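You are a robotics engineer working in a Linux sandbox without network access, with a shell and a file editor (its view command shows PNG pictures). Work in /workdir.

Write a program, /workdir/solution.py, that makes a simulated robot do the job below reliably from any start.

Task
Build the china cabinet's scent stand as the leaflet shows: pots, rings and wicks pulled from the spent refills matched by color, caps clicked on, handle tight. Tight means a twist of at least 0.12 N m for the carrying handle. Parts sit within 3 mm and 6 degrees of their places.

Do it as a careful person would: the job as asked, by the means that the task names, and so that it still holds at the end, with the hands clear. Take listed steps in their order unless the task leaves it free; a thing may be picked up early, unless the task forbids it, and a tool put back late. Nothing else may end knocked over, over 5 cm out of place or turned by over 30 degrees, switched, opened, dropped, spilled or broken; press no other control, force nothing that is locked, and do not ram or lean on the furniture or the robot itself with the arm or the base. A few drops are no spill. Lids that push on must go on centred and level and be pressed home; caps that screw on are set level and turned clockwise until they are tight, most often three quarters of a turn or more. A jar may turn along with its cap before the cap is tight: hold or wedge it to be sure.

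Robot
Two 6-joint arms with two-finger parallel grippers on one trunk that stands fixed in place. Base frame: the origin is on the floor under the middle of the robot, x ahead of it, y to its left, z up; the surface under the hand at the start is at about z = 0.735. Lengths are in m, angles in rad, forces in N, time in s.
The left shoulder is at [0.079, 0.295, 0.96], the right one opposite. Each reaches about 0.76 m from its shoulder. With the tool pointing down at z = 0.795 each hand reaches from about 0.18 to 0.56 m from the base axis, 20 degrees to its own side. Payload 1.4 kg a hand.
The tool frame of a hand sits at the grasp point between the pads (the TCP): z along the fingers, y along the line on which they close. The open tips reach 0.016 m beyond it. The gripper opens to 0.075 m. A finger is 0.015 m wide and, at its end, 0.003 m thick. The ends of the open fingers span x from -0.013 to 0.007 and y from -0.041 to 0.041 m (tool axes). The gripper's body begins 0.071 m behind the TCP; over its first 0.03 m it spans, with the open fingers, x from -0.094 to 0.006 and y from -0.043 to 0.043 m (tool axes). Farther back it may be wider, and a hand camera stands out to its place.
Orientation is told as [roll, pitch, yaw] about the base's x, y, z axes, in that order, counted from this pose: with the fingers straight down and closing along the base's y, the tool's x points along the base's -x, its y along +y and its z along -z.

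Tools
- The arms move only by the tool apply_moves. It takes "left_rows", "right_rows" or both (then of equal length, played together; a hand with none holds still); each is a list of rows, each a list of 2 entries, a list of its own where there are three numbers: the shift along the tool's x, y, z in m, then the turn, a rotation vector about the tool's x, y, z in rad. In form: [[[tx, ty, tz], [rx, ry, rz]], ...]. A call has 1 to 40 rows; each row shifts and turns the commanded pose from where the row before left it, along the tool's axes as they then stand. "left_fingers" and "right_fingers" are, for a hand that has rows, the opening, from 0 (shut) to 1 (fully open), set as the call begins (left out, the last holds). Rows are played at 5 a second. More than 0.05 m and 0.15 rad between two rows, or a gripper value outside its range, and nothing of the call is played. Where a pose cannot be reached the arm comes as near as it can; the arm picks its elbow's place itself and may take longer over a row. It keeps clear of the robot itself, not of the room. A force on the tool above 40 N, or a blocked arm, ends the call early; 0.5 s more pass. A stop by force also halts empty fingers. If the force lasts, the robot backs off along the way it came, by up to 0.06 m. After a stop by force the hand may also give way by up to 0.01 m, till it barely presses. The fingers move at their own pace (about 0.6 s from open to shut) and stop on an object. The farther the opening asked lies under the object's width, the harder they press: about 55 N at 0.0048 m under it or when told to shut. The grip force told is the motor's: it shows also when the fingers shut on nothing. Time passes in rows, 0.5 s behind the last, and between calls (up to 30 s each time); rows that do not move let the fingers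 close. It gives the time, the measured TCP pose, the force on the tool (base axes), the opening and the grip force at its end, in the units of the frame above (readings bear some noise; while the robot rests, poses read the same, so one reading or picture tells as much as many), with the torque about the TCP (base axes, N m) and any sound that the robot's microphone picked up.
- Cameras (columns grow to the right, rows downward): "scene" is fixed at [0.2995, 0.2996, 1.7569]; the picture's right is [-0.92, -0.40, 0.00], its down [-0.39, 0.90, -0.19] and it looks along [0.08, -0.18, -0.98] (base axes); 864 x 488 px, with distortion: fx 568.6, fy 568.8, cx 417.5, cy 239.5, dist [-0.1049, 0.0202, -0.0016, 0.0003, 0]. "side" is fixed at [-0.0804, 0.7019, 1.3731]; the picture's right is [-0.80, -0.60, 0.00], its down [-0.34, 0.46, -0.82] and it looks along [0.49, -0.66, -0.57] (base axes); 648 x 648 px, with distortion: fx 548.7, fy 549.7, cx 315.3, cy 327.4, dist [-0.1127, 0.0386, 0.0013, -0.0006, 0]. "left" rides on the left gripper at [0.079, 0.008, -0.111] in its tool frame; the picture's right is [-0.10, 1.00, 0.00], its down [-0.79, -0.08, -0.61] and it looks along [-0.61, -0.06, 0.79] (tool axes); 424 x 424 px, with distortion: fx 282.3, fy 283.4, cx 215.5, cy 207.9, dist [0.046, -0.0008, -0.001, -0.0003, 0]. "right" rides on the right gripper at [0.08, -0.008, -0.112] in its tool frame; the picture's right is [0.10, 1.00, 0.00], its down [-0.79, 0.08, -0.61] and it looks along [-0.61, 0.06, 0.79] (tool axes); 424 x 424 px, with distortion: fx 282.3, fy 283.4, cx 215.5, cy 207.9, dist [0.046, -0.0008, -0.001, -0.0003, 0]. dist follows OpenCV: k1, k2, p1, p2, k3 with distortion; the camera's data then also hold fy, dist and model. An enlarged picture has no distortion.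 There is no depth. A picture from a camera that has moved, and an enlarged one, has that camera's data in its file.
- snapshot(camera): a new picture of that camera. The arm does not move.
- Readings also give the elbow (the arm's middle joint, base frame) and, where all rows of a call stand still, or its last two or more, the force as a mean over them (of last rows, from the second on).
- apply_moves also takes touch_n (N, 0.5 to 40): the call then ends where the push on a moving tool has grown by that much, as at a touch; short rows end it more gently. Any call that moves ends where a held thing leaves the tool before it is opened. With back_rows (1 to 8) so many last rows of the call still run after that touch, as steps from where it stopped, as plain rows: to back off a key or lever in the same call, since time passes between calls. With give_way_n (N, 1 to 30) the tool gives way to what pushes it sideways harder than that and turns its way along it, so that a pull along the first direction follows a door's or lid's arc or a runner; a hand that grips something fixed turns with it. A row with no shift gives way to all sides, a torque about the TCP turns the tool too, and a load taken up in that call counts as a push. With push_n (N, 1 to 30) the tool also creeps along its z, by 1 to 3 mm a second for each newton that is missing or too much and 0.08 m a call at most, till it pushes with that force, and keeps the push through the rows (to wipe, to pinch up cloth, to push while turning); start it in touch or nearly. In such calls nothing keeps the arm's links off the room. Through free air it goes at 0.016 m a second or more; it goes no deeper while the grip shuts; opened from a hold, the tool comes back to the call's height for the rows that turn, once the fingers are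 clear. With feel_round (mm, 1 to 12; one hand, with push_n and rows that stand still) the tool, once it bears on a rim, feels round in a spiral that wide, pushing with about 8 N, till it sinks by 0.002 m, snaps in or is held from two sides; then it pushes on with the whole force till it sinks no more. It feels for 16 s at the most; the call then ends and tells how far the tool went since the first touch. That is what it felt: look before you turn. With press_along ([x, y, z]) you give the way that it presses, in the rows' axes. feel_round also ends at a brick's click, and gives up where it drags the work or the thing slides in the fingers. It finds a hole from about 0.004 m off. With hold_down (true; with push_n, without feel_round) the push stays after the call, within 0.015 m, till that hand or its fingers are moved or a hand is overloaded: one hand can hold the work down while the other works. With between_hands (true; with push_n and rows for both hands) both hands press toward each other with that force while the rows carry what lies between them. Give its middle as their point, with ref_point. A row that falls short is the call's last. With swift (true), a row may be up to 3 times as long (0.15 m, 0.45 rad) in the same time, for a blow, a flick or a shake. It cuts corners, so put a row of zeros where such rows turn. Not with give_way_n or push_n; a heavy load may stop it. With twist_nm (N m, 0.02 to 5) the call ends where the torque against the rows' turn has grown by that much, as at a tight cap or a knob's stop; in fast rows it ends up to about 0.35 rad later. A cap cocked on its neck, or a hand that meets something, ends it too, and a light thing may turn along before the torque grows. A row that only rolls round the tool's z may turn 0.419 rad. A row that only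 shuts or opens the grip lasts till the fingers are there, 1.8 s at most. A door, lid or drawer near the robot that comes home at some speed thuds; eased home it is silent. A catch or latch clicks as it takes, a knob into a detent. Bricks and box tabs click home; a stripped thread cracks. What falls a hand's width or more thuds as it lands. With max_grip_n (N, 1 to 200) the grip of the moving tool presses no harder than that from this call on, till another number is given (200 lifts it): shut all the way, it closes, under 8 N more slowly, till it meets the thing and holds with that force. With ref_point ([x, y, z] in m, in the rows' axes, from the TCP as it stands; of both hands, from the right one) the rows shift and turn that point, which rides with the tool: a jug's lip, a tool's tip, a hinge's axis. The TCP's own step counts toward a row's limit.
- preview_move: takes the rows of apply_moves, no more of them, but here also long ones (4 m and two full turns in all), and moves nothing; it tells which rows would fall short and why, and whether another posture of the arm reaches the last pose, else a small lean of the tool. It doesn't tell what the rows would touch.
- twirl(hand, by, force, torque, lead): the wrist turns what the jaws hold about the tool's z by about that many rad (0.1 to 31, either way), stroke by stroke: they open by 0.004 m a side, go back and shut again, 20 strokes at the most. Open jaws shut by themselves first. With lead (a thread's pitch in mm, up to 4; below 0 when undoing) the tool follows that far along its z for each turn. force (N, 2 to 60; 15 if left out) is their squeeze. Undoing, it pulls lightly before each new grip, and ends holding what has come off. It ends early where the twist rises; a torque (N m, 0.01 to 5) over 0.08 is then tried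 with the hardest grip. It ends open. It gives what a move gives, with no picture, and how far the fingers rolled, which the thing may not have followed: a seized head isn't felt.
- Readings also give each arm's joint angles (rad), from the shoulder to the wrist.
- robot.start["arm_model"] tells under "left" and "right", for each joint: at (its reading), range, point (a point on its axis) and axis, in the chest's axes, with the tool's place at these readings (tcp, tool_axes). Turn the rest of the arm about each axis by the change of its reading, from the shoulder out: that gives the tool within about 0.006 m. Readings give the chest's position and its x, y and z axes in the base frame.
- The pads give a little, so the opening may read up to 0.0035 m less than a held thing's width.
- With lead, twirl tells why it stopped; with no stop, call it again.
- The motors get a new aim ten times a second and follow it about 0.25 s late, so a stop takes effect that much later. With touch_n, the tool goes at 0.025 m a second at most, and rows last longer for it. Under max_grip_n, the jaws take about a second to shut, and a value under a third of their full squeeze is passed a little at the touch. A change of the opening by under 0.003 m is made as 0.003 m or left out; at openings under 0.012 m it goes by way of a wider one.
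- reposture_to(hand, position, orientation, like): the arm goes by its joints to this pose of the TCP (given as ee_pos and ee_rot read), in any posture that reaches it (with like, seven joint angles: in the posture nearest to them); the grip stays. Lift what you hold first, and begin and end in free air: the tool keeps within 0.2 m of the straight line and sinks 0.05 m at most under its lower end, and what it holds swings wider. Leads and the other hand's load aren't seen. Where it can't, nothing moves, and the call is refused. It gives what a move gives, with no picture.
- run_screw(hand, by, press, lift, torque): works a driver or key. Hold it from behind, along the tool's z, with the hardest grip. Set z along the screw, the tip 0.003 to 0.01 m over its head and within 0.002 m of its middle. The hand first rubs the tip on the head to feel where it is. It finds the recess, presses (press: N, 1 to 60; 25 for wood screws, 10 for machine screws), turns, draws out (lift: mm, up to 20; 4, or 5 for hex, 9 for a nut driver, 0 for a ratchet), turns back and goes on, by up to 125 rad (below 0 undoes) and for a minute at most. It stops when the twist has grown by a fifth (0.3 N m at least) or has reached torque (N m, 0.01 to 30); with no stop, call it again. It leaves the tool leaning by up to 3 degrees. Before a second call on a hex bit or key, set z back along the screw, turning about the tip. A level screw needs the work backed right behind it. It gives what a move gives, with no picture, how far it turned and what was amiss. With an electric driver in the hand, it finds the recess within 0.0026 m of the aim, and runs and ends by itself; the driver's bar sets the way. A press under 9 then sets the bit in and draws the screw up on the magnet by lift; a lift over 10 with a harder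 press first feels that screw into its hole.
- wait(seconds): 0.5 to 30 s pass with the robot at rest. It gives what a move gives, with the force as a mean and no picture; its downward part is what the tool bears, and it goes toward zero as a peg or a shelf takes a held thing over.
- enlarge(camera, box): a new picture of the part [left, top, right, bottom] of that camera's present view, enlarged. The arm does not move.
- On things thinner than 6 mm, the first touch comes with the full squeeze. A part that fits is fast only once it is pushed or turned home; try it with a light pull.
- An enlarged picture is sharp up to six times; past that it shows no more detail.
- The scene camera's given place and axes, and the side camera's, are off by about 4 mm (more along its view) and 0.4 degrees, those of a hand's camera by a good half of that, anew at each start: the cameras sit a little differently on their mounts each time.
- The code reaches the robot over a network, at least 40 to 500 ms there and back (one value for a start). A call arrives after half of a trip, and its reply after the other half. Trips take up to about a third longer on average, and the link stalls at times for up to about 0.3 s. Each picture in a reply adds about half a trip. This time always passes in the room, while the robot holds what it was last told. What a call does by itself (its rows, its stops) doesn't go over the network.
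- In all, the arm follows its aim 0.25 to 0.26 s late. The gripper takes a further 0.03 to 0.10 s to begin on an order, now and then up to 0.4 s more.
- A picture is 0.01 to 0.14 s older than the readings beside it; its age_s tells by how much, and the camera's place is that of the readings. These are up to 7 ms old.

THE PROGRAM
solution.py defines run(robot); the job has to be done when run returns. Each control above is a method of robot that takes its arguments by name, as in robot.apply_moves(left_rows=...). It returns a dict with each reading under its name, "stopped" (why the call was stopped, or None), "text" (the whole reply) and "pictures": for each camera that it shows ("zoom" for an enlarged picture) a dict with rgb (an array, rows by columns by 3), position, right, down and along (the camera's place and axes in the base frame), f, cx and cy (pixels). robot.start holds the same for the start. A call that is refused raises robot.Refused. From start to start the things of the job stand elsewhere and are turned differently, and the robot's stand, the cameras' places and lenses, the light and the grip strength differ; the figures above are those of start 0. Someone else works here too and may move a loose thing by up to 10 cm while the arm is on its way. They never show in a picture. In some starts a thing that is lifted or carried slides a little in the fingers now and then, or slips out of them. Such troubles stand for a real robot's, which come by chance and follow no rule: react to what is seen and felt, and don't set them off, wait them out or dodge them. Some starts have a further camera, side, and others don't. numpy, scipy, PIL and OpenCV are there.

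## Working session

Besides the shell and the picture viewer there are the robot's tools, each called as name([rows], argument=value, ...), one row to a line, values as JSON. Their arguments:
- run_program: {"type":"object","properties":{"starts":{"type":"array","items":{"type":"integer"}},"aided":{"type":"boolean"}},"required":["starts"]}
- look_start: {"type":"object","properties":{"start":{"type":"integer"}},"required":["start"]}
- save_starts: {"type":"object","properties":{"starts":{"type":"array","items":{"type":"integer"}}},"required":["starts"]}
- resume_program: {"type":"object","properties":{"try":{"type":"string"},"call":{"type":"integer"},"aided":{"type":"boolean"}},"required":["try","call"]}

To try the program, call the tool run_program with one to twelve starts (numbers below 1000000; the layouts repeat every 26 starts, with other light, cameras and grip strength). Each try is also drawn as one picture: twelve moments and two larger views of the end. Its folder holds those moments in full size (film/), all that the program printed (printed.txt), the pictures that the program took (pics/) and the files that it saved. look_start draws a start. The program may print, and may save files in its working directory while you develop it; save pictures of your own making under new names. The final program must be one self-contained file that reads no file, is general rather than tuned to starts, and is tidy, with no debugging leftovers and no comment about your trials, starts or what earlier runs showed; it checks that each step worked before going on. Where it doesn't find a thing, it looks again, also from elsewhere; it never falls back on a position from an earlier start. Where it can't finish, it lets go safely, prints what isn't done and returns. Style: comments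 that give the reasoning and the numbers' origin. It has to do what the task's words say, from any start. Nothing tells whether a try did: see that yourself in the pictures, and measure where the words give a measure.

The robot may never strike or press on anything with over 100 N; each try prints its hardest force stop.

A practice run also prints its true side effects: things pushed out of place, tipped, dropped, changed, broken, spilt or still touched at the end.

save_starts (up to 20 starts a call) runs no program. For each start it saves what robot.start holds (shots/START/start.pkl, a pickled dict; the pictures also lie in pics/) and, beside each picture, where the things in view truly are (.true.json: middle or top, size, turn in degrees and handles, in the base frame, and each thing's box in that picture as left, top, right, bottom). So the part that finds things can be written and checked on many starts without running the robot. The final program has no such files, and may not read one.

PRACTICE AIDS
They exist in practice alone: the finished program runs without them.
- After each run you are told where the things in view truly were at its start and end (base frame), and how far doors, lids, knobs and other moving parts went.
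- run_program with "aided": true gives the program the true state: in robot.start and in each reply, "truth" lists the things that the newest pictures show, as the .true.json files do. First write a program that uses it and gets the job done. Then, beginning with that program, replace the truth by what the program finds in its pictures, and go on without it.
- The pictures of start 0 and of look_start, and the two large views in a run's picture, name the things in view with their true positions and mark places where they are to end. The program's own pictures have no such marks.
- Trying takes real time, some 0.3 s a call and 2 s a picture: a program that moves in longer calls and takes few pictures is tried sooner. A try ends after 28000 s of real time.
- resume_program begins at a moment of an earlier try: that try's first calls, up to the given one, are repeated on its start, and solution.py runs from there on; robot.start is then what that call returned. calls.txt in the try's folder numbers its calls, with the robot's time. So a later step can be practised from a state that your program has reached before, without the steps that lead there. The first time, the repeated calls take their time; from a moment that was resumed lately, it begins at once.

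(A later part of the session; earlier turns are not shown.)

```bash
cd /workdir && cat src/e_sight.py
```

```text
# ---------------------------------------------------------------------- sight

AREA = np.array([[0.17, -0.55], [0.97, 0.65]])  # the part of the table that is searched
YAWS = np.arange(0, 360, 15) * DEG
ON_GROUND = spreads([0.01, 0.01, 1e-5], [1e-5, 1e-5, 0.1])
# The height on a part's axis of what catches the eye (mouth, collar, knob, colour), standing and lying.
EYE_CATCHERS = {POT: (0.06, 0.025), REFILL: (0.061, 0.066), BOTTLE: (0.061, 0.055), HANDLE: (0.12, 0.114),
                CAP: (0.035, 0.021), WICK: (0.08, 0.068)}
LIKELY = 0.58  # parts rate 0.65 to 0.95 from above, other things up to 0.6


def from_above(view, closer=()):
    """A view redrawn at 1 mm a pixel as if its camera looked straight down; the enlarged
    pictures in `closer` add detail. Each has its own exposure, which is evened out."""
    eye, size = view.pose.p, np.round((AREA[1] - AREA[0]) / MM).astype(int)
    grid = lattice(*(AREA[1, i] - np.arange(size[i]) * MM for i in (0, 1)), [MAT_Z]).reshape(*size, 3)
    coarse, seen = view.sample(view.pixel(grid), view.rgb), view.inside(grid, 1)
    rgb = np.where(seen[..., None], coarse, np.median(view.rgb, (0, 1)).astype(np.uint8))
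    for tile in closer:
        within = tile.inside(grid, 1) & seen
        fine = tile.sample(tile.pixel(grid), tile.rgb)[within]
        rgb[within] = np.clip(fine * (coarse[within].mean(0) / fine.mean(0)), 0, 255)
    cy, cx = (AREA[1] - eye[:2]) / MM
    return View(dict(rgb=rgb, position=eye, right=-EYE[1], down=-EYE[0], along=-UP, f=(eye[2] - MAT_Z) / MM, cx=cx, cy=cy))


def grey_of(view, points):
    """The median colour at points of which most are on the bare mat."""
    return np.median(view.sample(view.pixel(points[view.inside(points)])[None])[0], 0)


def lying(solid, point, yaw, at):
    """The pose of a part on its side, with height `at` of its axis over a point on the ground."""
    R = turn(UP * yaw) @ turn([0, np.pi / 2, 0])
    return Pose(point + UP * solid.radius - R[:, 2] * at, R)


def ring_shift(view, stand, pivot, span=40):
    """First guess for a hand not yet calibrated: the turn about the camera that best lays
    the rings of the model on their colours. 40 px are 8 degrees."""
    steps = np.arange(-span, span + 1, 2.0)
    shifts = np.stack(np.meshgrid(steps, steps), -1).reshape(-1, 2)
    blurred, score = cv2.GaussianBlur(view.smooth, (0, 0), 2.5), 0
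    for colour, corner in RING_CORNERS.items():
        hue = np.clip(blurred @ HUES[colour].astype(np.float32), 0, 40)
        for radius, sign in ((0.022, 1), (0.010, -1)):
            uv = view.pixel(stand(np.r_[corner, 0] * RING_OUT + radius * spokes(16) + 0.005 * UP))
            score = score + sign * view.sample(uv[None] + shifts[:, None], hue).sum(1)
    rotation = cross(unit(stand.p - view.pose.p), view.ray(view.pixel(stand.p) + shifts[np.argmax(score)]))
    return np.r_[cross(rotation, pivot - view.pose.p), rotation]


class Eyes:
    def __init__(self, robot, room, arms):
        self.robot, self.room, self.arms = robot, room, arms
        self.latest = None  # the clues of the last close look

    # ---- the whole table

    def overview(self):
        """The scene camera's view from above, made of enlarged tiles of about 1 mm a pixel."""
        wide = View(self.robot.snapshot(camera="scene")["pictures"]["scene"])
        uv = wide.pixel(lattice(*(np.arange(*AREA[:, i], 0.02) for i in (0, 1)), [MAT_Z]))
        limit = np.array([wide.width, wide.height])
        tile = limit * min(1, 1.1 * wide.f[0] * MM / wide.depth(UP * MAT_Z + [0.45, 0, 0]))
        low, high = np.maximum(uv.min(0), 0), np.minimum(uv.max(0), limit)
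        counts = np.ceil((high - low - 0.06 * tile) / (0.94 * tile)).astype(int)
        corners = np.clip(lattice(*(np.linspace(low[i], high[i] - tile[i], counts[i]) for i in (0, 1))), 0, limit - tile)
        boxes = [[int(v) for v in (*c, *(c + tile))] for c in corners if ((uv > c) & (uv < c + tile)).all(1).mean() > 0.03]
        return from_above(wide, [View(self.robot.enlarge(camera="scene", box=box)["pictures"]["zoom"]) for box in boxes])

    def find_fixtures(self, top):
        """The stand by its four rings, the mat round it, and the leaflet behind."""
        room = self.room
        clues = Clues(top, grey_of(top, lattice(np.arange(0.28, 0.58, 0.01), span(0.33, 0.01), [MAT_Z])), 4)

        def find(what, marks, edges, middle, yaws, half):
            shifts = lattice(span(half[0], 0.006), span(half[1], 0.006), [0])
            score, pose = clues.search(marks, [middle.spun(yaw) for yaw in yaws * DEG], shifts)
            fit = Fit(top, edges, pose, ON_GROUND, (6, 4, 3, 2))
            if score < 0.45 or fit.share < 0.35:
                raise Trouble(f"the {what} is not to be seen")
            return fit.pose

        room.stand = find("stand", stand_marks, stand_edges, Pose([0.45, 0, PLATE_Z]), np.arange(0, 360, 6), (0.2, 0.3))
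        room.mat = find("mat", lambda eye: [(1, None, mat_edges(eye))], mat_edges, Pose(flat(room.stand.p) + UP * MAT_Z),
                        span(10, 1), (0.1, 0.2))
        room.leaflet = find("leaflet", leaflet_marks, leaflet_edges, Pose([0.74, 0, TABLE_Z]), span(40, 2), (0.18, 0.35))

    def mat_grey(self, view):
        """The median colour of the mat; most of it is bare."""
        return grey_of(view, self.room.mat(lattice(span(0.14, 0.01), span(0.38, 0.01), [0])))

    def known(self, plate):
        """Clouds of points on all that is no missing part; of the stand, the plate or only the stud."""
        room, end, rise = self.room, 1.05 * LEAFLET_HALF * EYE[1], 1.4 * LEAFLET_RISE  # with its title and its prop
        return [room.stand(lattice(*[[-PLATE_HALF, PLATE_HALF]] * 2, [0]) if plate else STUD.skin),
                room.leaflet([end - 0.005 * EYE[0], -end - 0.005 * EYE[0], rise + end, rise - end]),
                *(t.pose(t.solid.skin) for t in room.things)]

    @staticmethod
    def spots(clues):
        """Pixels that catch the eye, within the arms' reach."""
        catchy, spots = np.maximum(blur(clues.maps[BUSY], 6), 0.6 * blur(clues.maps[TINTED], 2.5)), []
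        while catchy.max() > 0.45:
            v, u = np.unravel_index(catchy.argmax(), catchy.shape)
            cv2.circle(catchy, (int(u), int(v)), 22, 0, -1)
            spots.append((u, v))
        return [uv for uv in spots if norm(np.abs(clues.view.on_plane(uv, MAT_Z)[:2]) - [0.06, 0.3]) < 0.76]

    def match(self, clues, solid, uv, upright):
        """How well a standing or lying part explains a spot, and its pose."""
        at = EYE_CATCHERS[solid][not upright]
        point = clues.view.on_plane(uv, MAT_Z + (at if upright else solid.radius))
        point[2] = min(self.room.ground(point, 4 * MM), PLATE_Z + RING_TOP * (not upright))
        poses = [Pose(point)] if upright else [lying(solid, point, yaw, at) for yaw in YAWS]
        return clues.search(solid.marks, poses, lattice(span(0.012, 0.002), span(0.012, 0.002), [0]))

    def find_parts(self, top, on_stand=False):
        """Looks for what is missing. Look-alikes are sought together, the easiest first, and
        then shared out by shape, by hue, and by where each was last."""
        room = self.room
        note('top', self, top)
        clues = Clues(top, self.mat_grey(top), 1)
        spots = self.spots(clues)
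        for kinds in ([(POT, True)], [(REFILL, True), (BOTTLE, True)], [(CAP, True), (CAP, False), (HANDLE, True)],
                      [(POT, False), (REFILL, False), (BOTTLE, False), (HANDLE, False), (WICK, False)]):
            wanted, known = [t for t in room.missing if t.solid in dict(kinds)], [top.outline(c) for c in self.known(not on_stand)]
            matches = []
            for uv in spots:
                for solid, upright in kinds:
                    if any(t.solid is solid for t in wanted) and not within(known, uv):
                        # A lying cap passes for a standing one, too; that saves trying every turn at every spot.
                        if upright or solid is not CAP or matches[-1][0] > 0.5:
                            matches.append((*self.match(clues, solid, uv, upright), solid, uv))
            matches.sort(key=lambda match: -match[0])
            rows = []  # for each object, its best match as each wanted thing
            for score, pose, solid, uv in matches:
                if score > LIKELY and not within(known, uv) and not within(known, top.pixel(pose(UP * EYE_CATCHERS[solid][1]))):
                    note('found', solid, score, pose)
                    known.append(top.outline(pose(solid.skin)))
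                    own = [m for m in matches if m[3] == uv or within(known[-1:], m[3])]
                    rows.append([next(m[:2] for m in own if m[2] is t.solid) for t in wanted])
            if rows:
                merits = [[score + self.tint(clues, t.solid, pose, t.colour) - (0.3 * norm(pose.p - t.pose.p) if t.pose else 0)
                           for t, (score, pose) in zip(wanted, row)] for row in rows]
                for i, k in zip(*linear_sum_assignment(merits, maximize=True)):
                    wanted[k].found_at(rows[i][k][1])
                    room.missing.remove(wanted[k])
                    room.loose.append(wanted[k])

    @staticmethod
    def tint(clues, solid, pose, colour):
        """How strongly a part's coloured zone shows a hue: about 1 in plain view."""
        points = pose(solid.coloured(pose.inv()(clues.view.pose.p)))
        if not len(points):
            return 0
        chroma = clues.view.sample(clues.view.pixel(points)[None], clues.chroma)[0].mean(0)
        return min(norm(chroma) / 0.3, 1) * (unit(chroma) @ HUES[colour])

    # ---- close looks

    def unhidden(self, arm, but=None):
        """A test for Fit: which points neither a hand nor any other part hides."""
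        parts = [(t.solid, t.pose, t in self.room.built) for t in self.room.things if t is not but]
        parts += [(a.thing.solid, a.pose @ a.held, False) for a in self.arms if a.thing and a.thing is not but]

        def shown(view, points):
            hidden = np.zeros(len(points), bool)
            for hand in self.arms:
                if hand is arm or but and hand.thing is but:
                    hidden |= hand.hides(view, points)
            for solid, pose, landmark in parts:
                margin, gap = (-0.25 * MM, 1.5 * MM) if landmark else (MM, 0)
                hidden |= solid.hides(pose.inv()(view.pose.p), pose.inv()(points), margin, gap)
            return ~hidden

        return shown

    def stand_model(self, eye):
        """The edges of the stand and of the pots that sit in it."""
        pots = [self.room.stand.inv() @ t.pose for t in self.room.built if t.solid is POT]
        return np.vstack([stand_edges(eye)] + [posed_edges(POT.edges(pot.inv()(eye)), pot) for pot in pots])

    def check_stand(self, top):
        """Follows the stand if it has been shifted or turned."""
        room = self.room

        def fit_from(pose):
            was = room.stand
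            room.move_stand(pose)
            fit = Fit(top, self.stand_model, pose, ON_GROUND, (6, 4, 3, 2), shown=self.unhidden(None))
            room.move_stand(was)
            return fit

        fit = fit_from(room.stand)
        if fit.share < 0.5:
            _, pose = Clues(top, self.mat_grey(top), 4).search(stand_marks, [room.stand.spun(yaw) for yaw in span(np.pi, 4 * DEG)],
                                                               lattice(span(0.12, 0.005), span(0.12, 0.005), [0]))
            fit = max(fit, fit_from(pose), key=lambda fit: fit.share)
        note('check', self, fit)
        if fit.share > 0.4 and norm(fit.pose.since(room.stand) * [1, 1, 1, 0, 0, PLATE_HALF]) > 1.5 * MM:
            room.move_stand(fit.pose)

    def sight_stand(self, arm):
        """Finds the hand from the stand."""
        view = arm.look()
        before = snap(self, arm)
        unhidden = self.unhidden(arm)
        # The pots have half a millimetre of play, which is several pixels from close by.
        located = arm.locate(view, self.stand_model, self.room.stand, lambda v, p: unhidden(v, p) & (v.depth(p) > 0.085))
        note('stand', self, arm, view, located, before)
        if located is None:
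            raise Trouble("the stand is not where it was")

    def close_look(self, arm, thing, pose, pivot, turns, shifts, spread):
        """Finds a part near a pose: first among turns about the pivot and shifts, then by its edges.
        Gives the share of its edges that were found, and its pose."""
        solid, shown = thing.solid, self.unhidden(arm, thing)
        reach = np.abs(shifts).max() + 4 * MM
        view = arm.look((pose(solid.skin[::5])[:, None] + reach * BEVELS).reshape(-1, 3))
        clues = self.latest = Clues(view, arm.grey, 3)
        twists, spins = np.c_[0 * turns, turns], [0]
        if solid is CAP:  # its slots are the best that a mirror has to show, but their spin is not known
            spins, about = np.arange(6) * SLOT_PITCH / 6, np.r_[cross(pose.z, pivot - pose.p), pose.z]
            spread = spread + np.outer(about, about) * (5 * DEG) ** 2
        # Of matches that are about as good, the one nearest to what was expected.
        inverse_spread = np.linalg.inv(spread)
        distance = ((twists @ inverse_spread) * twists).sum(1)[:, None] + ((shifts @ inverse_spread[:3, :3]) * shifts).sum(1)
        guesses = []
        for spin, (twist, handicap) in product(spins, zip(twists, 0.015 * np.minimum(distance, 6))):
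            scores = clues.rate(solid.close_marks, pose.spun(spin).moved(twist, pivot), shifts, shown)
            k = (scores - handicap).argmax()
            guesses.append((scores[k] - handicap[k], spin, np.r_[shifts[k], twist[3:]]))
        guesses = sorted(guesses, key=lambda guess: -guess[0])[:3 * len(spins)]
        # A mirror's outline is faint, and what it reflects is often taken for it: the handle's size tells no distance.
        fits = [Fit(view, solid.close_edges, pose.spun(spin), spread, (8, 6, 4, 3, 2), pivot, shown, start, solid is not HANDLE)
                for _, spin, start in guesses]
        fit = max(fits, key=lambda fit: fit.share - 0.01 * fit.twist @ inverse_spread @ fit.twist)
        note('close', self, arm, view, thing, pose, pivot, turns, shifts, spread, guesses[0][0], fits, fit)
        # A cap is so full of reflections that half of any model's edges find a partner on it.
        found = fit.share > 0.5 and fit.share + guesses[0][0] > 1.34 if solid is CAP else fit.share > 0.25 and guesses[0][0] > 0.35
        return (fit.share, fit.pose) if found else (0, None)

    def inspect(self, arm, thing, tilt=1 * DEG):
        """Looks at a part before the hand goes in. Its pose is then right as the hand has it."""
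        eye = (arm.pose @ arm.camera).p
        ahead = unit(thing.middle - eye)
        across = unit(cross(ahead, UP))
        shifts = lattice(span(0.015, 0.0015), span(0.012, 0.0015), span(0.01, 0.01)) @ [across, cross(across, ahead), ahead]
        look, handed = partial(self.close_look, arm, thing, thing.pose, thing.middle), arm.other.thing is thing
        if thing.upright or handed:
            _, pose = look(lattice(*[span(tilt, 6 * DEG)] * 2, [0]), shifts, spreads(np.array([6, 6, 4 if handed else 2]) * MM, tilt))
        else:
            share, pose = look(span(24 * DEG, 8 * DEG)[:, None] * UP, shifts, spreads(np.array([6, 6, 2]) * MM, np.array([3, 3, 12]) * DEG))
            if share < 0.68:  # it may be propped on the mat's edge, or have tipped on to its neck
                turns = lattice(np.array([-18, -9, 9, 18]) * DEG, span(24 * DEG, 12 * DEG)) @ [unit(cross(UP, thing.pose.z)), UP]
                propped = look(turns, shifts, spreads(np.array([8, 8, 4]) * MM, 12 * DEG))
                pose = propped[1] if propped[0] > share + 0.03 else pose
        if pose is None:
            raise Trouble(f"the {thing} is not where it was")
        thing.found_at(pose)

    def check_colour(self, thing):
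        """From above, a part's colour may have been hidden. The last close look settles it."""
        if thing.solid in (POT, REFILL):
            colour = max(HUES, key=lambda name: self.tint(self.latest, thing.solid, thing.pose, name))
            twin = next((t for t in self.room.loose if t.solid is thing.solid and t.colour == colour), thing)
            thing.colour, twin.colour = twin.colour, thing.colour

    def in_hand(self, arm):
        """Finds how the held part sits. The pads leave it free to slide, and to turn about their line."""
        tool = arm.pose
        shifts = lattice(span(0.0075, 0.0015), [0], span(0.0075, 0.0015)) @ tool.R.T
        turns = span(12 * DEG, 2 * DEG)[:, None] * tool.R[:, 1]
        spread = spreads(np.array([2, 0.5, 2]) * MM, np.array([1.5, 3, 1.5]) * DEG, tool.R)
        _, pose = self.close_look(arm, arm.thing, tool @ arm.held, tool.p, turns, shifts, spread)
        if pose is not None:
            arm.held = tool.inv() @ pose
        return pose is not None
```

```bash
cd /workdir && cat src/f_plan.py; sed -n 296,310p src/g_job.py; sed -n 368,386p src/a_base.py; cat dev/xb.py dev/cl.py dev/lg.py dev/rc.py
```

```text
# ------------------------------------------------------------------- planning

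# Where along its axis a part is taken, how wide it is there, and how much wider the fingers open.
GRIPS = {POT: (0.033, 0.043, 0.018), REFILL: (0.083, 0.007, 0.020), WICK: (0.078, 0.007, 0.020),
         BOTTLE: (0.064, 0.019, 0.018), CAP: (0.021, 0.0315, 0.018), HANDLE: (0.114, 0.0286, 0.020)}
# How far over its seat a part meets the ring, mouth, neck or stud, and from where it is lined up.
ENTRY = {POT: (RING_TOP, 0.03), WICK: (0.052, 0.065), REFILL: (0, 0.08), BOTTLE: (0, 0.03), CAP: (0.009, 0.045),
         HANDLE: (0.008, 0.03)}
STAND_OFF = 0.055  # the hand looks from this far before it goes in, and leaves as far
LIFT = 0.04
RAKE_OPENING = 0.013  # the fingers make a groove that a cap stays in
SPINS = np.arange(0, 360, 12) * DEG
LEANS = np.array([0, 10, 20, 27, 33, 39, 45, 52, -12, -25, -40]) * DEG  # beyond 52 the camera meets the table
# Costs: 1 is a gap of 6 mm, or a joint at the end of its range.
MOVE, NOTHING = 1.5, (np.inf, None)

# One move of a thing: an arm takes it with `grip` (the tool in the thing's frame) and carries
# it until the tool is at `rest`, or to its seat if that is None. `cost` covers all from there on.
Way = namedtuple("Way", "cost arm grip rest")


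def grip_pose(solid, lean, upright=True):
    """A lean about the closing line keeps the pads flat on the part. On a lying part the hand
    stays far enough back for the fingertips to clear the ground."""
    return Pose(UP * GRIPS[solid][0], hand_down(0, lean)).back(0 if upright else max(0.023 - solid.radius, 0))


def widths_for(solid, grip):
    """The most that the jaws can have between them, and their opening for that. A cap is 15 mm
    longer across its corners than it is wide."""
    width = GRIPS[solid][1] + min(0.03 * abs(grip.R[2, 1]), 0.015)
    return width, width + GRIPS[solid][2]


def cheapest(options, surcharge, least=0.0):
    """The best of (cost, item) pairs, once a surcharge is added that is slow to work out.
    The search ends when no surcharge above `least` could do better."""
    best = NOTHING
    for cost, item in sorted(options, key=lambda option: option[0]):
        if cost + least >= best[0]:
            break
        more, result = surcharge(item)
        if cost + more < best[0]:
            best = cost + more, result
    return best


def narrowness(gap):
    return np.inf if gap < 2 * MM else 2 * (max(0.013 - gap, 0) / 0.01) ** 2


def best_tool(space, options, stations, gripping=True):
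    """The best of (cost, tool pose) pairs. stations(tool) lists the (tool, opening, load)
    that the hand passes through for it; all have to be within reach and clear."""
    reachable = []
    for cost, tool in options:
        slant = abs(tool.R[2, 1]) * gripping  # fingers that close on a slant roll a lying thing away
        if slant < 0.3 and tool.z[2] < -0.3 and space.arm.joints_for(tool, 0.02) is not None:
            postures = [space.arm.joints_for(station[0], 0.02) for station in stations(tool)]
            if all(q is not None for q in postures):
                cost += sum(norm(tool.since(p) * [1, 1, 1, 0.1, 0.1, 0.1]) < 0.035 for p in space.room.shunned)
                reachable.append((cost + 6 * slant ** 2 + max(map(awkwardness, postures)), (tool, postures)))

    def surcharge(item):
        gap = Space.FAR
        for q, station in zip(item[1], stations(item[0])):
            gap = min(gap, space.gap(q, *station, grazing=4))
            if narrowness(gap) == np.inf:
                break
        return narrowness(gap), item[0]

    return cheapest(reachable, surcharge, 0.1)


def plan_pick(space, options, opening):
    return best_tool(space, options, lambda tool: [(tool.back(d), opening, None) for d in (0, 0.02, STAND_OFF)]
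                     + [(tool + UP * LIFT, opening, None)])


def plan_place(space, options, solid, held, hover=0.03):
    width = widths_for(solid, held.inv())[0]
    return best_tool(space, options, lambda tool: [(tool.back(d), width + 0.013, None) for d in (0, 0.02, STAND_OFF)]
                     + [(tool + UP * hover, width, (solid, held))])


def round_axis(pose, grip, spins=SPINS):
    """A grip on a turned part, from every side."""
    return [(0, pose.spun(spin) @ grip) for spin in spins]


class Planner:
    """Works out, backward from its seat, the moves that bring a thing there: it may have
    to be stood up first, and before that to be laid where and how a hand can stand it up."""

    def __init__(self, room, arms, thing, under=()):
        self.room, self.thing, self.solid, self.under = room, thing, thing.solid, under
        self.spaces = {arm: Space(room, arm, [thing], other=False) for arm in arms}

    def spots(self, arm):
        """Places on the mat that are clear of everything, each with its cost for an arm."""
        others = np.vstack([t.pose(t.solid.skin[::4]) for t in self.room.things if t is not self.thing])
        spots = self.room.mat(lattice(span(0.12, 0.03), span(0.36, 0.03), [0]))
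        spots = spots[self.room.ground(spots, 0.03) == MAT_Z]
        clear, far = cdist(spots[:, :2], others[:, :2]).min(1), norm((spots - arm.base)[:, :2])
        costs = 10 * np.maximum(0.08 - clear, 0) + 3 * np.abs(far - 0.42)
        return [(costs[i], tuple(spots[i])) for i in np.flatnonzero((clear > 0.04) & (far < 0.62))]

    def take(self, pose, ways):
        """The best of the ways for the thing at a pose, with the tool's pose for the grasp."""
        spins = SPINS
        if pose.z[2] < 0.9:
            spins = np.arctan2(pose.R[2, 1], pose.R[2, 0]) + np.array([-12, 0, 12, 168, 180, 192]) * DEG

        def surcharge(way):
            cost, tool = plan_pick(self.spaces[way.arm], round_axis(pose, way.grip, spins), widths_for(self.solid, way.grip)[1])
            return cost, (way, tool)

        return cheapest([(way.cost, way) for way in ways], surcharge, 0.2)

    def seating(self, seat, grips):
        ways = []
        for arm in self.spaces:
            space = Space(self.room, arm, [self.thing, *self.under], other=False)
            for cost, grip in grips:
                more, _ = plan_place(space, round_axis(seat, grip), self.solid, grip.inv(), ENTRY[self.solid][1])
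                ways.append(Way(cost + more, arm, grip, None))
        return [way for way in ways if way.cost < np.inf]

    def standing(self, later):
        """Ways to stand the thing where one of the later ways can take it. A lying thing is
        taken with the hand leaning one way, and set down with the hand leaning the other."""
        onward = cache(lambda spot: self.take(Pose(spot), later)[0])
        least, ways = min((way.cost for way in later), default=np.inf), []
        for arm, space in self.spaces.items():
            for lean in (10, 27, 42, 52) if self.thing.upright else (46, 52, -40):
                grip = grip_pose(self.solid, lean * DEG, self.thing.upright)

                def surcharge(spot):
                    cost, tool = plan_place(space, round_axis(Pose(spot), grip), self.solid, grip.inv())
                    return cost + (onward(spot) if tool else 0), tool

                cost, rest = cheapest(self.spots(arm), surcharge, least + 1)
                ways.append(Way(MOVE + cost, arm, grip, rest))
        return [way for way in ways if way.cost < np.inf]

    def laying(self, later):
        """The best way to lay a lying thing where a later way can take it or, failing that, just
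        nearer. A cap is so nearly a ball that the jaws hold it at any angle to its axis; that lets
        the arm take it from its own side, at full stretch."""
        solid, height = self.solid, GRIPS[self.solid][0]
        yaw = np.arctan2(*self.thing.pose.z[[1, 0]])
        point = self.thing.pose(UP * height)
        pose = lying(solid, point - UP * solid.radius, yaw, height)
        least = min((way.cost for way in later), default=0)
        onward = cache(lambda spot, i: min(self.take(lying(solid, spot, YAWS[i], height), later)[0] - least, 5))
        grasps = []
        for (arm, space), askew in product(self.spaces.items(), YAWS if solid is CAP else (0, np.pi)):
            tools = [(100 * more, Pose(point, hand_down(yaw + askew, lean * DEG)).back(max(0.0215 - solid.radius, 0) + more))
                     for lean in (10, 24, 32, 38, 43, 47, 50) for more in (0, 0.004)]
            cost, tool = plan_pick(space, tools, widths_for(solid, pose.inv() @ tools[0][1])[1])
            grasps.append((cost + 2 * min(abs(np.sin(askew)), 0.6), (arm, tool)))  # square on, the hold is surest

        def surcharge(grasp):
            arm, tool = grasp
            grip = pose.inv() @ tool

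            def there(place):
                spot, i = place
                rest = lying(solid, spot, YAWS[i], height) @ grip
                cost = plan_place(self.spaces[arm], [(0, rest)], solid, grip.inv())[0]
                if cost < np.inf:  # it may come to lie a little askew
                    cost += np.mean([onward(spot, k % len(YAWS)) for k in (i - 1, i, i + 1)])
                return cost, rest

            cost, rest = cheapest([(cost, (spot, i)) for cost, spot in self.spots(arm) for i in range(len(YAWS))], there, 1.5)
            return MOVE + least + cost, (Way(cost, arm, grip, rest), tool)

        return cheapest(grasps, surcharge, MOVE + least + 2.5)

    def raking(self):
        """For a lying thing that is too far to grip: an arm, the pose in which its fingers lie
        over the thing with their tips behind it, and the stroke that draws it nearer. Rolled
        to the side, the hand can lie flatter and so reaches up to 5 cm farther."""
        middle, skin, plans = self.thing.middle, self.thing.pose(self.solid.skin), []
        for arm, space in self.spaces.items():
            out, options = unit(flat(middle - arm.base)), []
            behind = min(((skin - middle) @ out).max(), 0.022)
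            for lean, roll, more in product(range(42, 73, 5), (0, 45, -45, 90, -90), (0.006, 0, -0.005)):
                axes = hand_down(np.arctan2(out[1], out[0]), lean * DEG)
                tool = Pose(middle + (behind + more) * out + UP * 0.04, axes).spun(roll * DEG).back(0.016)
                for _ in range(6):  # down until it touches
                    tool = tool + UP * -finger_gaps(tool.inv()(skin), RAKE_OPENING).min()
                options.append((lean / 20 - 200 * more, tool))
            stroke = -0.04 * out
            cost, tool = best_tool(space, options, lambda tool: [(tool + shift, RAKE_OPENING, None) for shift in
                                                                 (ZERO, stroke, UP * 0.025, stroke + UP * 0.025)], False)
            plans.append((cost, tool and (arm, tool, stroke)))
        return min(plans, key=lambda plan: plan[0])[1]

    def first_move(self, seat, leans):
        """The way and the grasp to begin with; None if there is none. `leans` lists (cost, lean) for the seat."""
        def seating(upright):
            return self.seating(seat, [(cost, grip_pose(self.solid, lean, upright)) for cost, lean in leans])

        ways = seating(self.thing.upright)
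        best, least = self.take(self.thing.pose, ways), min((way.cost for way in ways), default=0)
        if best[0] > least + MOVE + 1 and self.solid is not WICK:
            ways = self.standing(seating(True))
            best = min(best, self.take(self.thing.pose, ways), key=lambda option: option[0])
            if best[0] > min((way.cost for way in ways), default=0) + MOVE + 2 and not self.thing.upright:
                best = min(best, self.laying(ways), key=lambda option: option[0])
        return best[1]

    def insert_wick(self, arm):
        wick, pot = arm.thing, self.room.placed(POT, arm.thing.colour)
        seat = pot.pose + UP * WICK_IN_POT
        # The mouth leaves it 4 mm each way, so at need it goes in on a slant and drops the rest of the way.
        aim = self.insert(arm, seat, [pot], slants=span(12 * DEG, 6 * DEG))
        self.lower(arm, aim, np.array([28, 16, 6][:1 if angle_between(aim.z, UP) > 3 * DEG else 3]) * MM)
        self.leave(arm, seat)
        self.check_seated(arm, wick)

    def cap_pot(self, arm):
        colour = next(c for c in ORDER if not self.room.placed(CAP, c))
        under = [self.room.placed(solid, colour) for solid in (POT, WICK)]
        seat, arm.heard = under[0].pose + UP * CAP_ON_POT, ""
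        self.insert(arm, seat, under)
        disc = cv2.getStructuringElement(cv2.MORPH_ELLIPSE, (2 * slack + 1,) * 2)
        maps = []
        for angle in np.arange(WAYS, dtype=np.float32) * 2 * np.pi / WAYS:
            aligned = ((xx - yy) * np.cos(angle) + 2 * xy * np.sin(angle)) / (xx + yy + 1e-9)
            # The mat's own grain has slopes of about 0.015 a pixel.
            edge = ramp(aligned, 0.5, 0.9) * (xx + yy) / (xx + yy + 0.035 ** 2)
            maps.append(blur(cv2.dilate(edge, disc), 0.4 + slack / 2))
        light = log.mean(2)
        chroma = log - light[..., None]
        strength = norm(chroma) + 1e-6
        along = {name: chroma @ hue.astype(np.float32) for name, hue in HUES.items()}
        tints = [ramp(along[name] / norm(CHROMAS[name]), 0.25, 0.55) * ramp(along[name] / strength, 0.94, 0.975) for name in HUES]
        olive = ramp(along["yellow"], 0.04, 0.1) * ramp(along["yellow"] / strength, 0.9, 0.95) * ramp(light, 0.25, 0.1)
        # Busy is where the picture changes in every direction, as it does not at a plain border.
        xx, xy, yy = (blur(m, 2.5 * slack) for m in (xx, xy, yy))
        busy = np.sqrt(np.maximum((xx + yy) / 2 - np.hypot((xx - yy) / 2, xy), 0))
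        tinted = np.max(tints, 0)
        ground = cv2.medianBlur(np.clip(128 + 100 * light, 0, 255).astype(np.uint8), 91) / np.float32(100) - 1.28
        maps += [ramp(light, 0.1, 0.35) * ramp(strength, 0.2, 0.12), np.maximum(olive, tinted), ramp(busy, 0.015, 0.045),

import pickle,time
np.set_printoptions(precision=4,suppress=True,linewidth=200)
LOG=[];LIMIT=[1300,3300]
SOLIDS=dict(POT=POT,BOTTLE=BOTTLE,REFILL=REFILL,WICK=WICK,CAP=CAP,HANDLE=HANDLE,STUD=STUD)
def sname(s): return [k for k,v in SOLIDS.items() if v is s][0]
class Pk(pickle.Pickler):
    def persistent_id(s,o): return sname(o) if isinstance(o,Solid) else None
class Un(pickle.Unpickler):
    def persistent_load(s,k): return SOLIDS[k]
class Proxy:
    def __init__(s,robot): s.r=robot;s.n=0;s.start=robot.start;s.Refused=robot.Refused;s.last=None
    def __getattr__(s,k):
        if k.startswith('__') or k=='r': raise AttributeError(k)
        f=getattr(s.r,k)
        def g(**kw):
            s.n+=1
            if s.n>LIMIT[0] or time.time()-T0>LIMIT[1]: raise SystemExit('dev limit')
            s.last=f(**kw);s.t=s.last.get('t',getattr(s,'t',0))
            return s.last
        return g
    def __getstate__(s): return dict(n=s.n,start=s.start,last=None)
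def ckpt(name,job):
    job.arms[0].call('wait',seconds=0.5)
    with open(f'ck_{name}.pkl','wb') as f: Pk(f).dump(job)
    print('CKPT',name,'call',job.robot.n,'t',job.arms[0].reply['t'],'cpu',round(time.process_time()))
def restore(run,name,robot):
    import glob
    job=Un(open(glob.glob(f'/workdir/runs/{run}*/ck_{name}.pkl')[0],'rb')).load();job.robot.r=robot.r;job.robot.Refused=robot.Refused;return job
def PR(p): return None if p is None else (p.p.copy(),p.R.copy())
def keep(tag,view,**k):
    if view is None: return None
    LOG.append(dict(tag=tag,rgb=view.rgb,p=view.pose.p,R=view.pose.R,f=view.f,c=view.centre,dist=view.dist,**k));return view
def save(): pickle.dump(LOG,open('log.pkl','wb'))
def find(r,name): return [t for t in r['truth'] if name in t['name']]
def tr(robot,*names,cam='side'):
    r=robot.snapshot(camera=cam);return [(t['name'][:12],t['centre'],t['tilt'],t['yaw']) for name in names for t in find(r,name)]
def st(a,tag,why=None):
    extra=[l for l in a.reply['text'].split('\n') if not l.startswith(('left_','right_','chest','t:','left joints','right joints'))]
    print(tag,'t',a.reply['t'],'lag',np.round((a.aim.p-a.read.p)*1e3,1),'F',np.round(a.force,1),'T',a.torque,'w',a.width,a.reply[a.name+'_gripper_force'],'|',' ; '.join(extra)[:400])
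def ball(P,r): return np.array(P)+r*np.vstack([EYE,-EYE])
def fixed_zoom(robot,cam,P,rad,tag):
    v=View(robot.start['pictures'][cam]);P=np.array(P);r=robot.enlarge(camera=cam,box=v.box_round(ball(P,rad),60));return keep(tag,View(r['pictures']['zoom']),truth=r.get('truth'))
def jl(a,tag=''):
    LOG.append(dict(tag='joint',name=a.name,note=tag,qa=inverse(a.base,a.aim),q=a.q,F=a.force,T=a.torque,base=a.base,read=PR(a.read),aim=PR(a.aim)))
run_job=run
def run(robot):
    import sys,types,os
    m=types.ModuleType(Proxy.__module__);m.__dict__.update(globals());sys.modules[Proxy.__module__]=m
    try: main(Proxy(robot))
    finally: save()
# ---- hooks of the job
import io,types
class Sk(pickle.Pickler):
    def persistent_id(s,o):
        if isinstance(o,Solid): return sname(o)
        if isinstance(o,(Proxy,types.MethodType,partial,Clues)) or isinstance(o,types.FunctionType) and '<locals>' in o.__qualname__: return 'none'
        return None
    def reducer_override(s,o):
        if isinstance(o,View):
            d={k:v for k,v in o.__dict__.items() if k not in('rgb','smooth')};return (View.__new__,(View,),d) if 0 else (mkobj,('View',d))
        if isinstance(o,Arm): return (mkobj,('Arm',{}),{k:v for k,v in o.__dict__.items() if k!='reply'})
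        return NotImplemented
def mkobj(n,d):
    c=globals()[n];o=c.__new__(c);o.__dict__.update(d);return o
def dumps(*o):
    f=io.BytesIO();Sk(f).dump(o);return f.getvalue()
def snap(eyes,arm,*more): return dumps(eyes,arm,*more)
T0=time.time();JOB=[]
def now():
    j=JOB[0];return f"[{j.robot.n:4d} t{getattr(j.robot,'t',0):5.0f} r{time.time()-T0:5.0f} c{time.process_time():4.0f}]"
KIND={'pot':'pot','refill':'wick','empty refill':'refill','wick':'wick','cap':'cap','handle':'handle'}
def truth_of(thing,pose=None,T=None):
    T=T if T is not None else (JOB[0].robot.last or {}).get('truth') or []
    pose=pose or thing.pose
    c=pose(UP*(0.045 if thing.solid is REFILL else thing.solid.height/2))
    T=[t for t in T if KIND[thing.solid.name] in t['name']]
    if not T: return 'no truth'
    t=min(T,key=lambda t:norm(t['centre']-c))
    return f"est-true {np.round((c-t['centre'])*1e3,1)} tilt {np.arccos(np.clip(pose.z[2],-1,1))/DEG:.1f}/{t['tilt']} yaw {np.arctan2(pose.z[1],pose.z[0])/DEG:.0f}/{t['yaw']}"
def lean_of(arm): return round(np.arccos(np.clip(-arm.pose.z[2],-1,1))/DEG)
def jpg(rgb): return cv2.imencode('.webp',rgb,[cv2.IMWRITE_WEBP_QUALITY,101])[1].tobytes()
def keep2(tag,view,**k):
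    LOG.append(dict(tag=tag,img=jpg(view.rgb),p=view.pose.p,R=view.pose.R,f=view.f,c=view.centre,dist=view.dist,n=JOB[0].robot.n,truth=(JOB[0].robot.last or {}).get('truth'),**k))
PRESS=[]
def note(tag,*a):
    if tag=='found': return
    if tag=='cal':
        print(now(),'cal',a[0].name,a[1],'err deg',np.round(a[0].errors[:6]/DEG,1),'shift',np.round(a[0].errors[10:13]*1e3,1))
    elif tag=='top': keep2('top',a[1],state=dumps(a[0]))
    elif tag=='survey':
        r=a[0].room;print(now(),'survey loose',len(r.loose),'built',len(r.built),'missing',[str(t) for t in r.missing])
    elif tag=='stand':
        eyes,arm,view,located,before=a;keep2('stand',view,state=before,ok=located is not None)
        print(now(),'  stand',arm.name,'FAILED' if located is None else f'moved {np.round((located.pose@view.pose.inv())(eyes.room.stand.p)*1e3-eyes.room.stand.p*1e3,1)}')
    elif tag=='close':
        eyes,arm,view,thing,pose,pivot,turns,shifts,spread,score,found,fit=a
        keep2('close',view,state=dumps(eyes,arm,thing,pose,pivot,turns,shifts,spread),name=str(thing),held=arm.thing is thing,score=score,share=fit.share,fit=PR(fit.pose))
        print(now(),'  close',arm.name,thing,'held' if arm.thing is thing else '',f'score {score:.2f} share {fit.share:.2f}/{fit.count} moved',np.round(fit.twist[:3]*1e3,1),np.round(fit.twist[3:]/DEG,1),truth_of(thing,fit.pose))
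    elif tag=='clasp': print(now(),'clasp',a[1].name,a[2],'lean',lean_of(a[1]),'w',a[1].width)
    elif tag=='down': print(now(),'down',a[1].name,a[2],a[2].pose.p)
    elif tag=='above': print(now(),'above',a[1].name,a[1].thing,'lean',lean_of(a[1]),'miss',np.round((a[1].pose(a[1].held.p)-a[2].p)*1e3,1))
    elif tag=='lowered': print(now(),'lowered',a[1].thing,'height',round(a[3]*1e3,1),'miss',np.round((a[1].pose(a[1].held.p)-a[2].p)*1e3,1)[:2])
    elif tag=='left': print(now(),'left',a[2],'off seat',np.round((a[2].pose.p-a[3].p)*1e3,1))
    elif tag=='press': print(now(),'press',a[2],'lag',np.round((a[1].aim.p-a[1].read.p)*1e3),'F',a[1].force,'snap' in a[3])
    elif tag=='pull': print(now(),'pull',[l for l in a[2].split('\n') if 'heard' in l],'w',a[1].width)
    elif tag=='stroke': print(now(),'stroke turned',round(a[2]/DEG),'stops',a[3],'T',a[1].torque)
    elif tag=='check': print(now(),'check stand',f'share {a[1].share:.2f}/{a[1].count}',np.round(a[1].twist[:2]*1e3,1),round(a[1].twist[5]/DEG,1))
    elif tag=='plan': print(now(),'plan',a[1],a[2].arm.name,f'cost {a[2].cost:.1f} at',a[1].middle,'rest',a[2].rest and a[2].rest.p)
    elif tag=='stop': print(now(),'STOP',a[0].name,a[0].q,len(a[2]),inverse(a[0].base,a[3][-1]),[l for l in a[1].split('\n') if 'reach' in l or 'stop' in l])
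    elif tag=='job': JOB[:]=[a[0]];a[0].eyes.robot=a[0].robot
    else: print(now(),tag,*a)
import builtins
def print(*a,**k):
    with open('notes.txt','a') as f: builtins.print(*a,file=f)
    if str(a[0]).startswith(('Setback','The scent','Not done','SCEN')): builtins.print(now() if JOB else '',*a)
# cl.py run cols scale n1 n2 ... : close looks with the fit drawn
exec(open('/workdir/dev/lg.py').read())
run,cols,scale=sys.argv[1:4];ns=[int(x) for x in sys.argv[4:]]
ims=[]
for l in load(run,'close','stand'):
    if l['n'] in ns:
        v=lview(l)
        if l['tag']=='close':
            st=state(l);im=draw(v,medges(st[2].solid.close_edges,Pose(*l['fit']),v)) if not os.environ.get('RAW') else v.rgb[...,::-1].copy()
        else:
            eyes,arm=state(l);E=medges(eyes.stand_model,eyes.room.stand,v);ok=eyes.unhidden(arm)(v,E)
            im=draw(v,E[ok],im=draw(v,E[~ok],col=(0,0,255),rad=.6))
        ims.append(label(im,f"{l['n']} {l.get('name','')}"))
mont(ims,'/workdir/pics/m1.png',int(cols),float(scale),False)
"""Reading the logs of whole jobs."""
import sys,glob,pickle,io,types,os
sys.path.insert(0,'/workdir/dev')
exec(''.join(open(f).read() for f in sorted(glob.glob('/workdir/src/[a-g]_*.py'))))
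from mont import mont
np.set_printoptions(precision=4,suppress=True,linewidth=200)
SOLIDS=dict(POT=POT,BOTTLE=BOTTLE,REFILL=REFILL,WICK=WICK,CAP=CAP,HANDLE=HANDLE,STUD=STUD)
def mkobj(n,d):
    c=globals()[n];o=c.__new__(c);o.__dict__.update(d);return o
class Un(pickle.Unpickler):
    def persistent_load(s,k): return SOLIDS.get(k)
    def find_class(s,m,n):
        if n in globals() and not m.startswith(('numpy','builtins','copyreg','collections','scipy')): return globals()[n]
        return super().find_class(m,n)
def state(l): return Un(io.BytesIO(l['state'])).load()
def rgb_of(l): return l['rgb'] if 'rgb' in l else cv2.imdecode(np.frombuffer(l['img'],np.uint8),1)
def lview(l):
    R=l['R'];return View(dict(rgb=rgb_of(l),right=R[:,0],down=R[:,1],along=R[:,2],position=l['p'],f=l['f'][0],fy=l['f'][1],cx=l['c'][0],cy=l['c'][1],dist=l['dist']))
def load(run,*tags):
    d=sorted(glob.glob(f'/workdir/runs/{run}*'))[0]
    return [l for l in pickle.load(open(d+'/log.pkl','rb')) if not tags or l['tag'] in tags]
def draw(view,points,scale=1,im=None,col=(0,255,255),rad=1):
    if im is None: im=cv2.resize(view.rgb[...,::-1],None,fx=scale,fy=scale,interpolation=cv2.INTER_CUBIC)
    if len(points):
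        for u in view.pixel(np.array(points)):
            if np.abs(u).max()<5000: cv2.circle(im,tuple(int(x) for x in ((u+.5)*scale-.5)*8),int(rad*8),col,-1,cv2.LINE_AA,3)
    return im
def medges(model,pose,view): return posed_edges(model(pose.inv()(view.pose.p)),pose)[:,:3]
def label(im,t,y=26): cv2.putText(im,t,(4,y),0,.5,(0,0,0),3);cv2.putText(im,t,(4,y),0,.5,(0,255,255),1);return im
def note(*a): pass
def snap(*a): pass
# rc.py run name [n...] : replays the logged close looks with the present code
exec(open('/workdir/dev/lg.py').read())
import time
KIND={'pot':'pot','refill':'wick','empty refill':'refill','wick':'wick','cap':'cap','handle':'handle'}
OUT=[]
def note(tag,*a): OUT[:]=a
ims=[]
run,name=sys.argv[1:3];ns=[int(x) for x in sys.argv[3:]]
for l in load(run,'close'):
    if not l['name'].endswith(name) or ns and l['n'] not in ns: continue
    eyes,arm,thing,pose,pivot,turns,shifts,spread=state(l);v=lview(l);arm.look=lambda *a:v
    if os.environ.get('HELD') and int(os.environ['HELD'])!=l['held']: continue
    t0=time.time();ok=True
    if l['held']: ok=eyes.in_hand(arm)
    else:
        if thing.solid is CAP and not thing.upright and os.environ.get('FIXYAW'): pass
        try: eyes.inspect(arm,thing,*([np.sqrt(spread[3,3])] if thing.upright and thing.solid is not CAP else []))
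        except Trouble: ok=False
    score,fits,fit=OUT[-3:];P=fit.pose
    c=P(UP*(0.045 if thing.solid is REFILL else thing.solid.height/2));T=[t for t in l['truth'] or [] if KIND[thing.solid.name] in t['name']]
    t=min(T,key=lambda t:norm(t['centre']-c)) if T else dict(centre=c,tilt=-1,yaw=0)
    far=[f.share for f in fits if norm(f.pose.p-P.p)>2.5*MM or angle_between(f.pose.z,P.z)>6*DEG]
    print(l['n'],'H' if l['held'] else ' ','ok' if ok else 'NO',f"{time.time()-t0:.1f}s sc {score:.2f} sh {fit.share:.2f}/{fit.count} other {max(far,default=0):.2f} old {l['share']:.2f} mv",(fit.twist[:3]*1e3).round(1),'e-t',((c-t['centre'])*1e3).round(1),f"tilt {np.arccos(np.clip(P.z[2],-1,1))/DEG:.1f}/{t['tilt']} yaw {np.arctan2(pose.z[1],pose.z[0])/DEG:.0f}>{np.arctan2(P.z[1],P.z[0])/DEG:.0f}/{t['yaw']}",flush=True)
    ims.append(label(draw(v,medges(thing.solid.close_edges,P,v),rad=.9),f"{l['n']} {fit.share:.2f}"))
pickle.dump(ims,open('/tmp/ims.pkl','wb'))
mont(ims[:12],'/workdir/pics/m1.png',4,.85,False)
```

```bash
cd /workdir && python3 dev/cl.py 031_start123 3 1 200 233 235 256 259 254; ls runs/031_start123 runs/031_start123/film; sed -n 225,268p runs/031_start123/calls.txt | cut -c1-200
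```

```text
runs/031_start123:
calls.txt
film
film.png
log.pkl
notes.txt
pics
printed.txt
solution.py

runs/031_start123/film:
00_0s.png
01_54s.png
02_83s.png
03_118s.png
04_148s.png
05_200s.png
06_245s.png
07_332s.png
08_401s.png
09_521s.png
10_591s.png
11_660s.png
225 399.6 s apply_moves
226 400.6 s apply_moves
227 401.6 s apply_moves
228 402.7 s apply_moves
229 403.9 s apply_moves
230 405.6 s apply_moves
231 405.9 s enlarge
232 409.9 s apply_moves
233 410.2 s enlarge
234 416.8 s apply_moves
235 417.1 s enlarge
236 418.7 s apply_moves
237 420.1 s apply_moves
238 421.2 s apply_moves
239 422.6 s apply_moves
240 423.9 s wait
241 425.1 s apply_moves
242 426.6 s apply_moves
243 428.0 s apply_moves
244 429.2 s apply_moves
245 430.4 s apply_moves
246 431.6 s apply_moves
247 436.9 s apply_moves
248 442.8 s apply_moves
249 443.1 s snapshot
250 443.6 s enlarge
251 444.1 s enlarge
252 444.6 s enlarge
253 445.0 s enlarge
254 452.8 s enlarge
255 458.6 s apply_moves
256 458.9 s enlarge
257 460.9 s apply_moves
258 466.9 s apply_moves
259 467.2 s enlarge
260 468.8 s apply_moves
261 470.1 s apply_moves
262 471.6 s apply_moves
263 472.9 s wait
264 474.1 s apply_moves
265 475.5 s apply_moves
266 477.0 s apply_moves
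267 478.2 s apply_moves
268 479.4 s apply_moves
```

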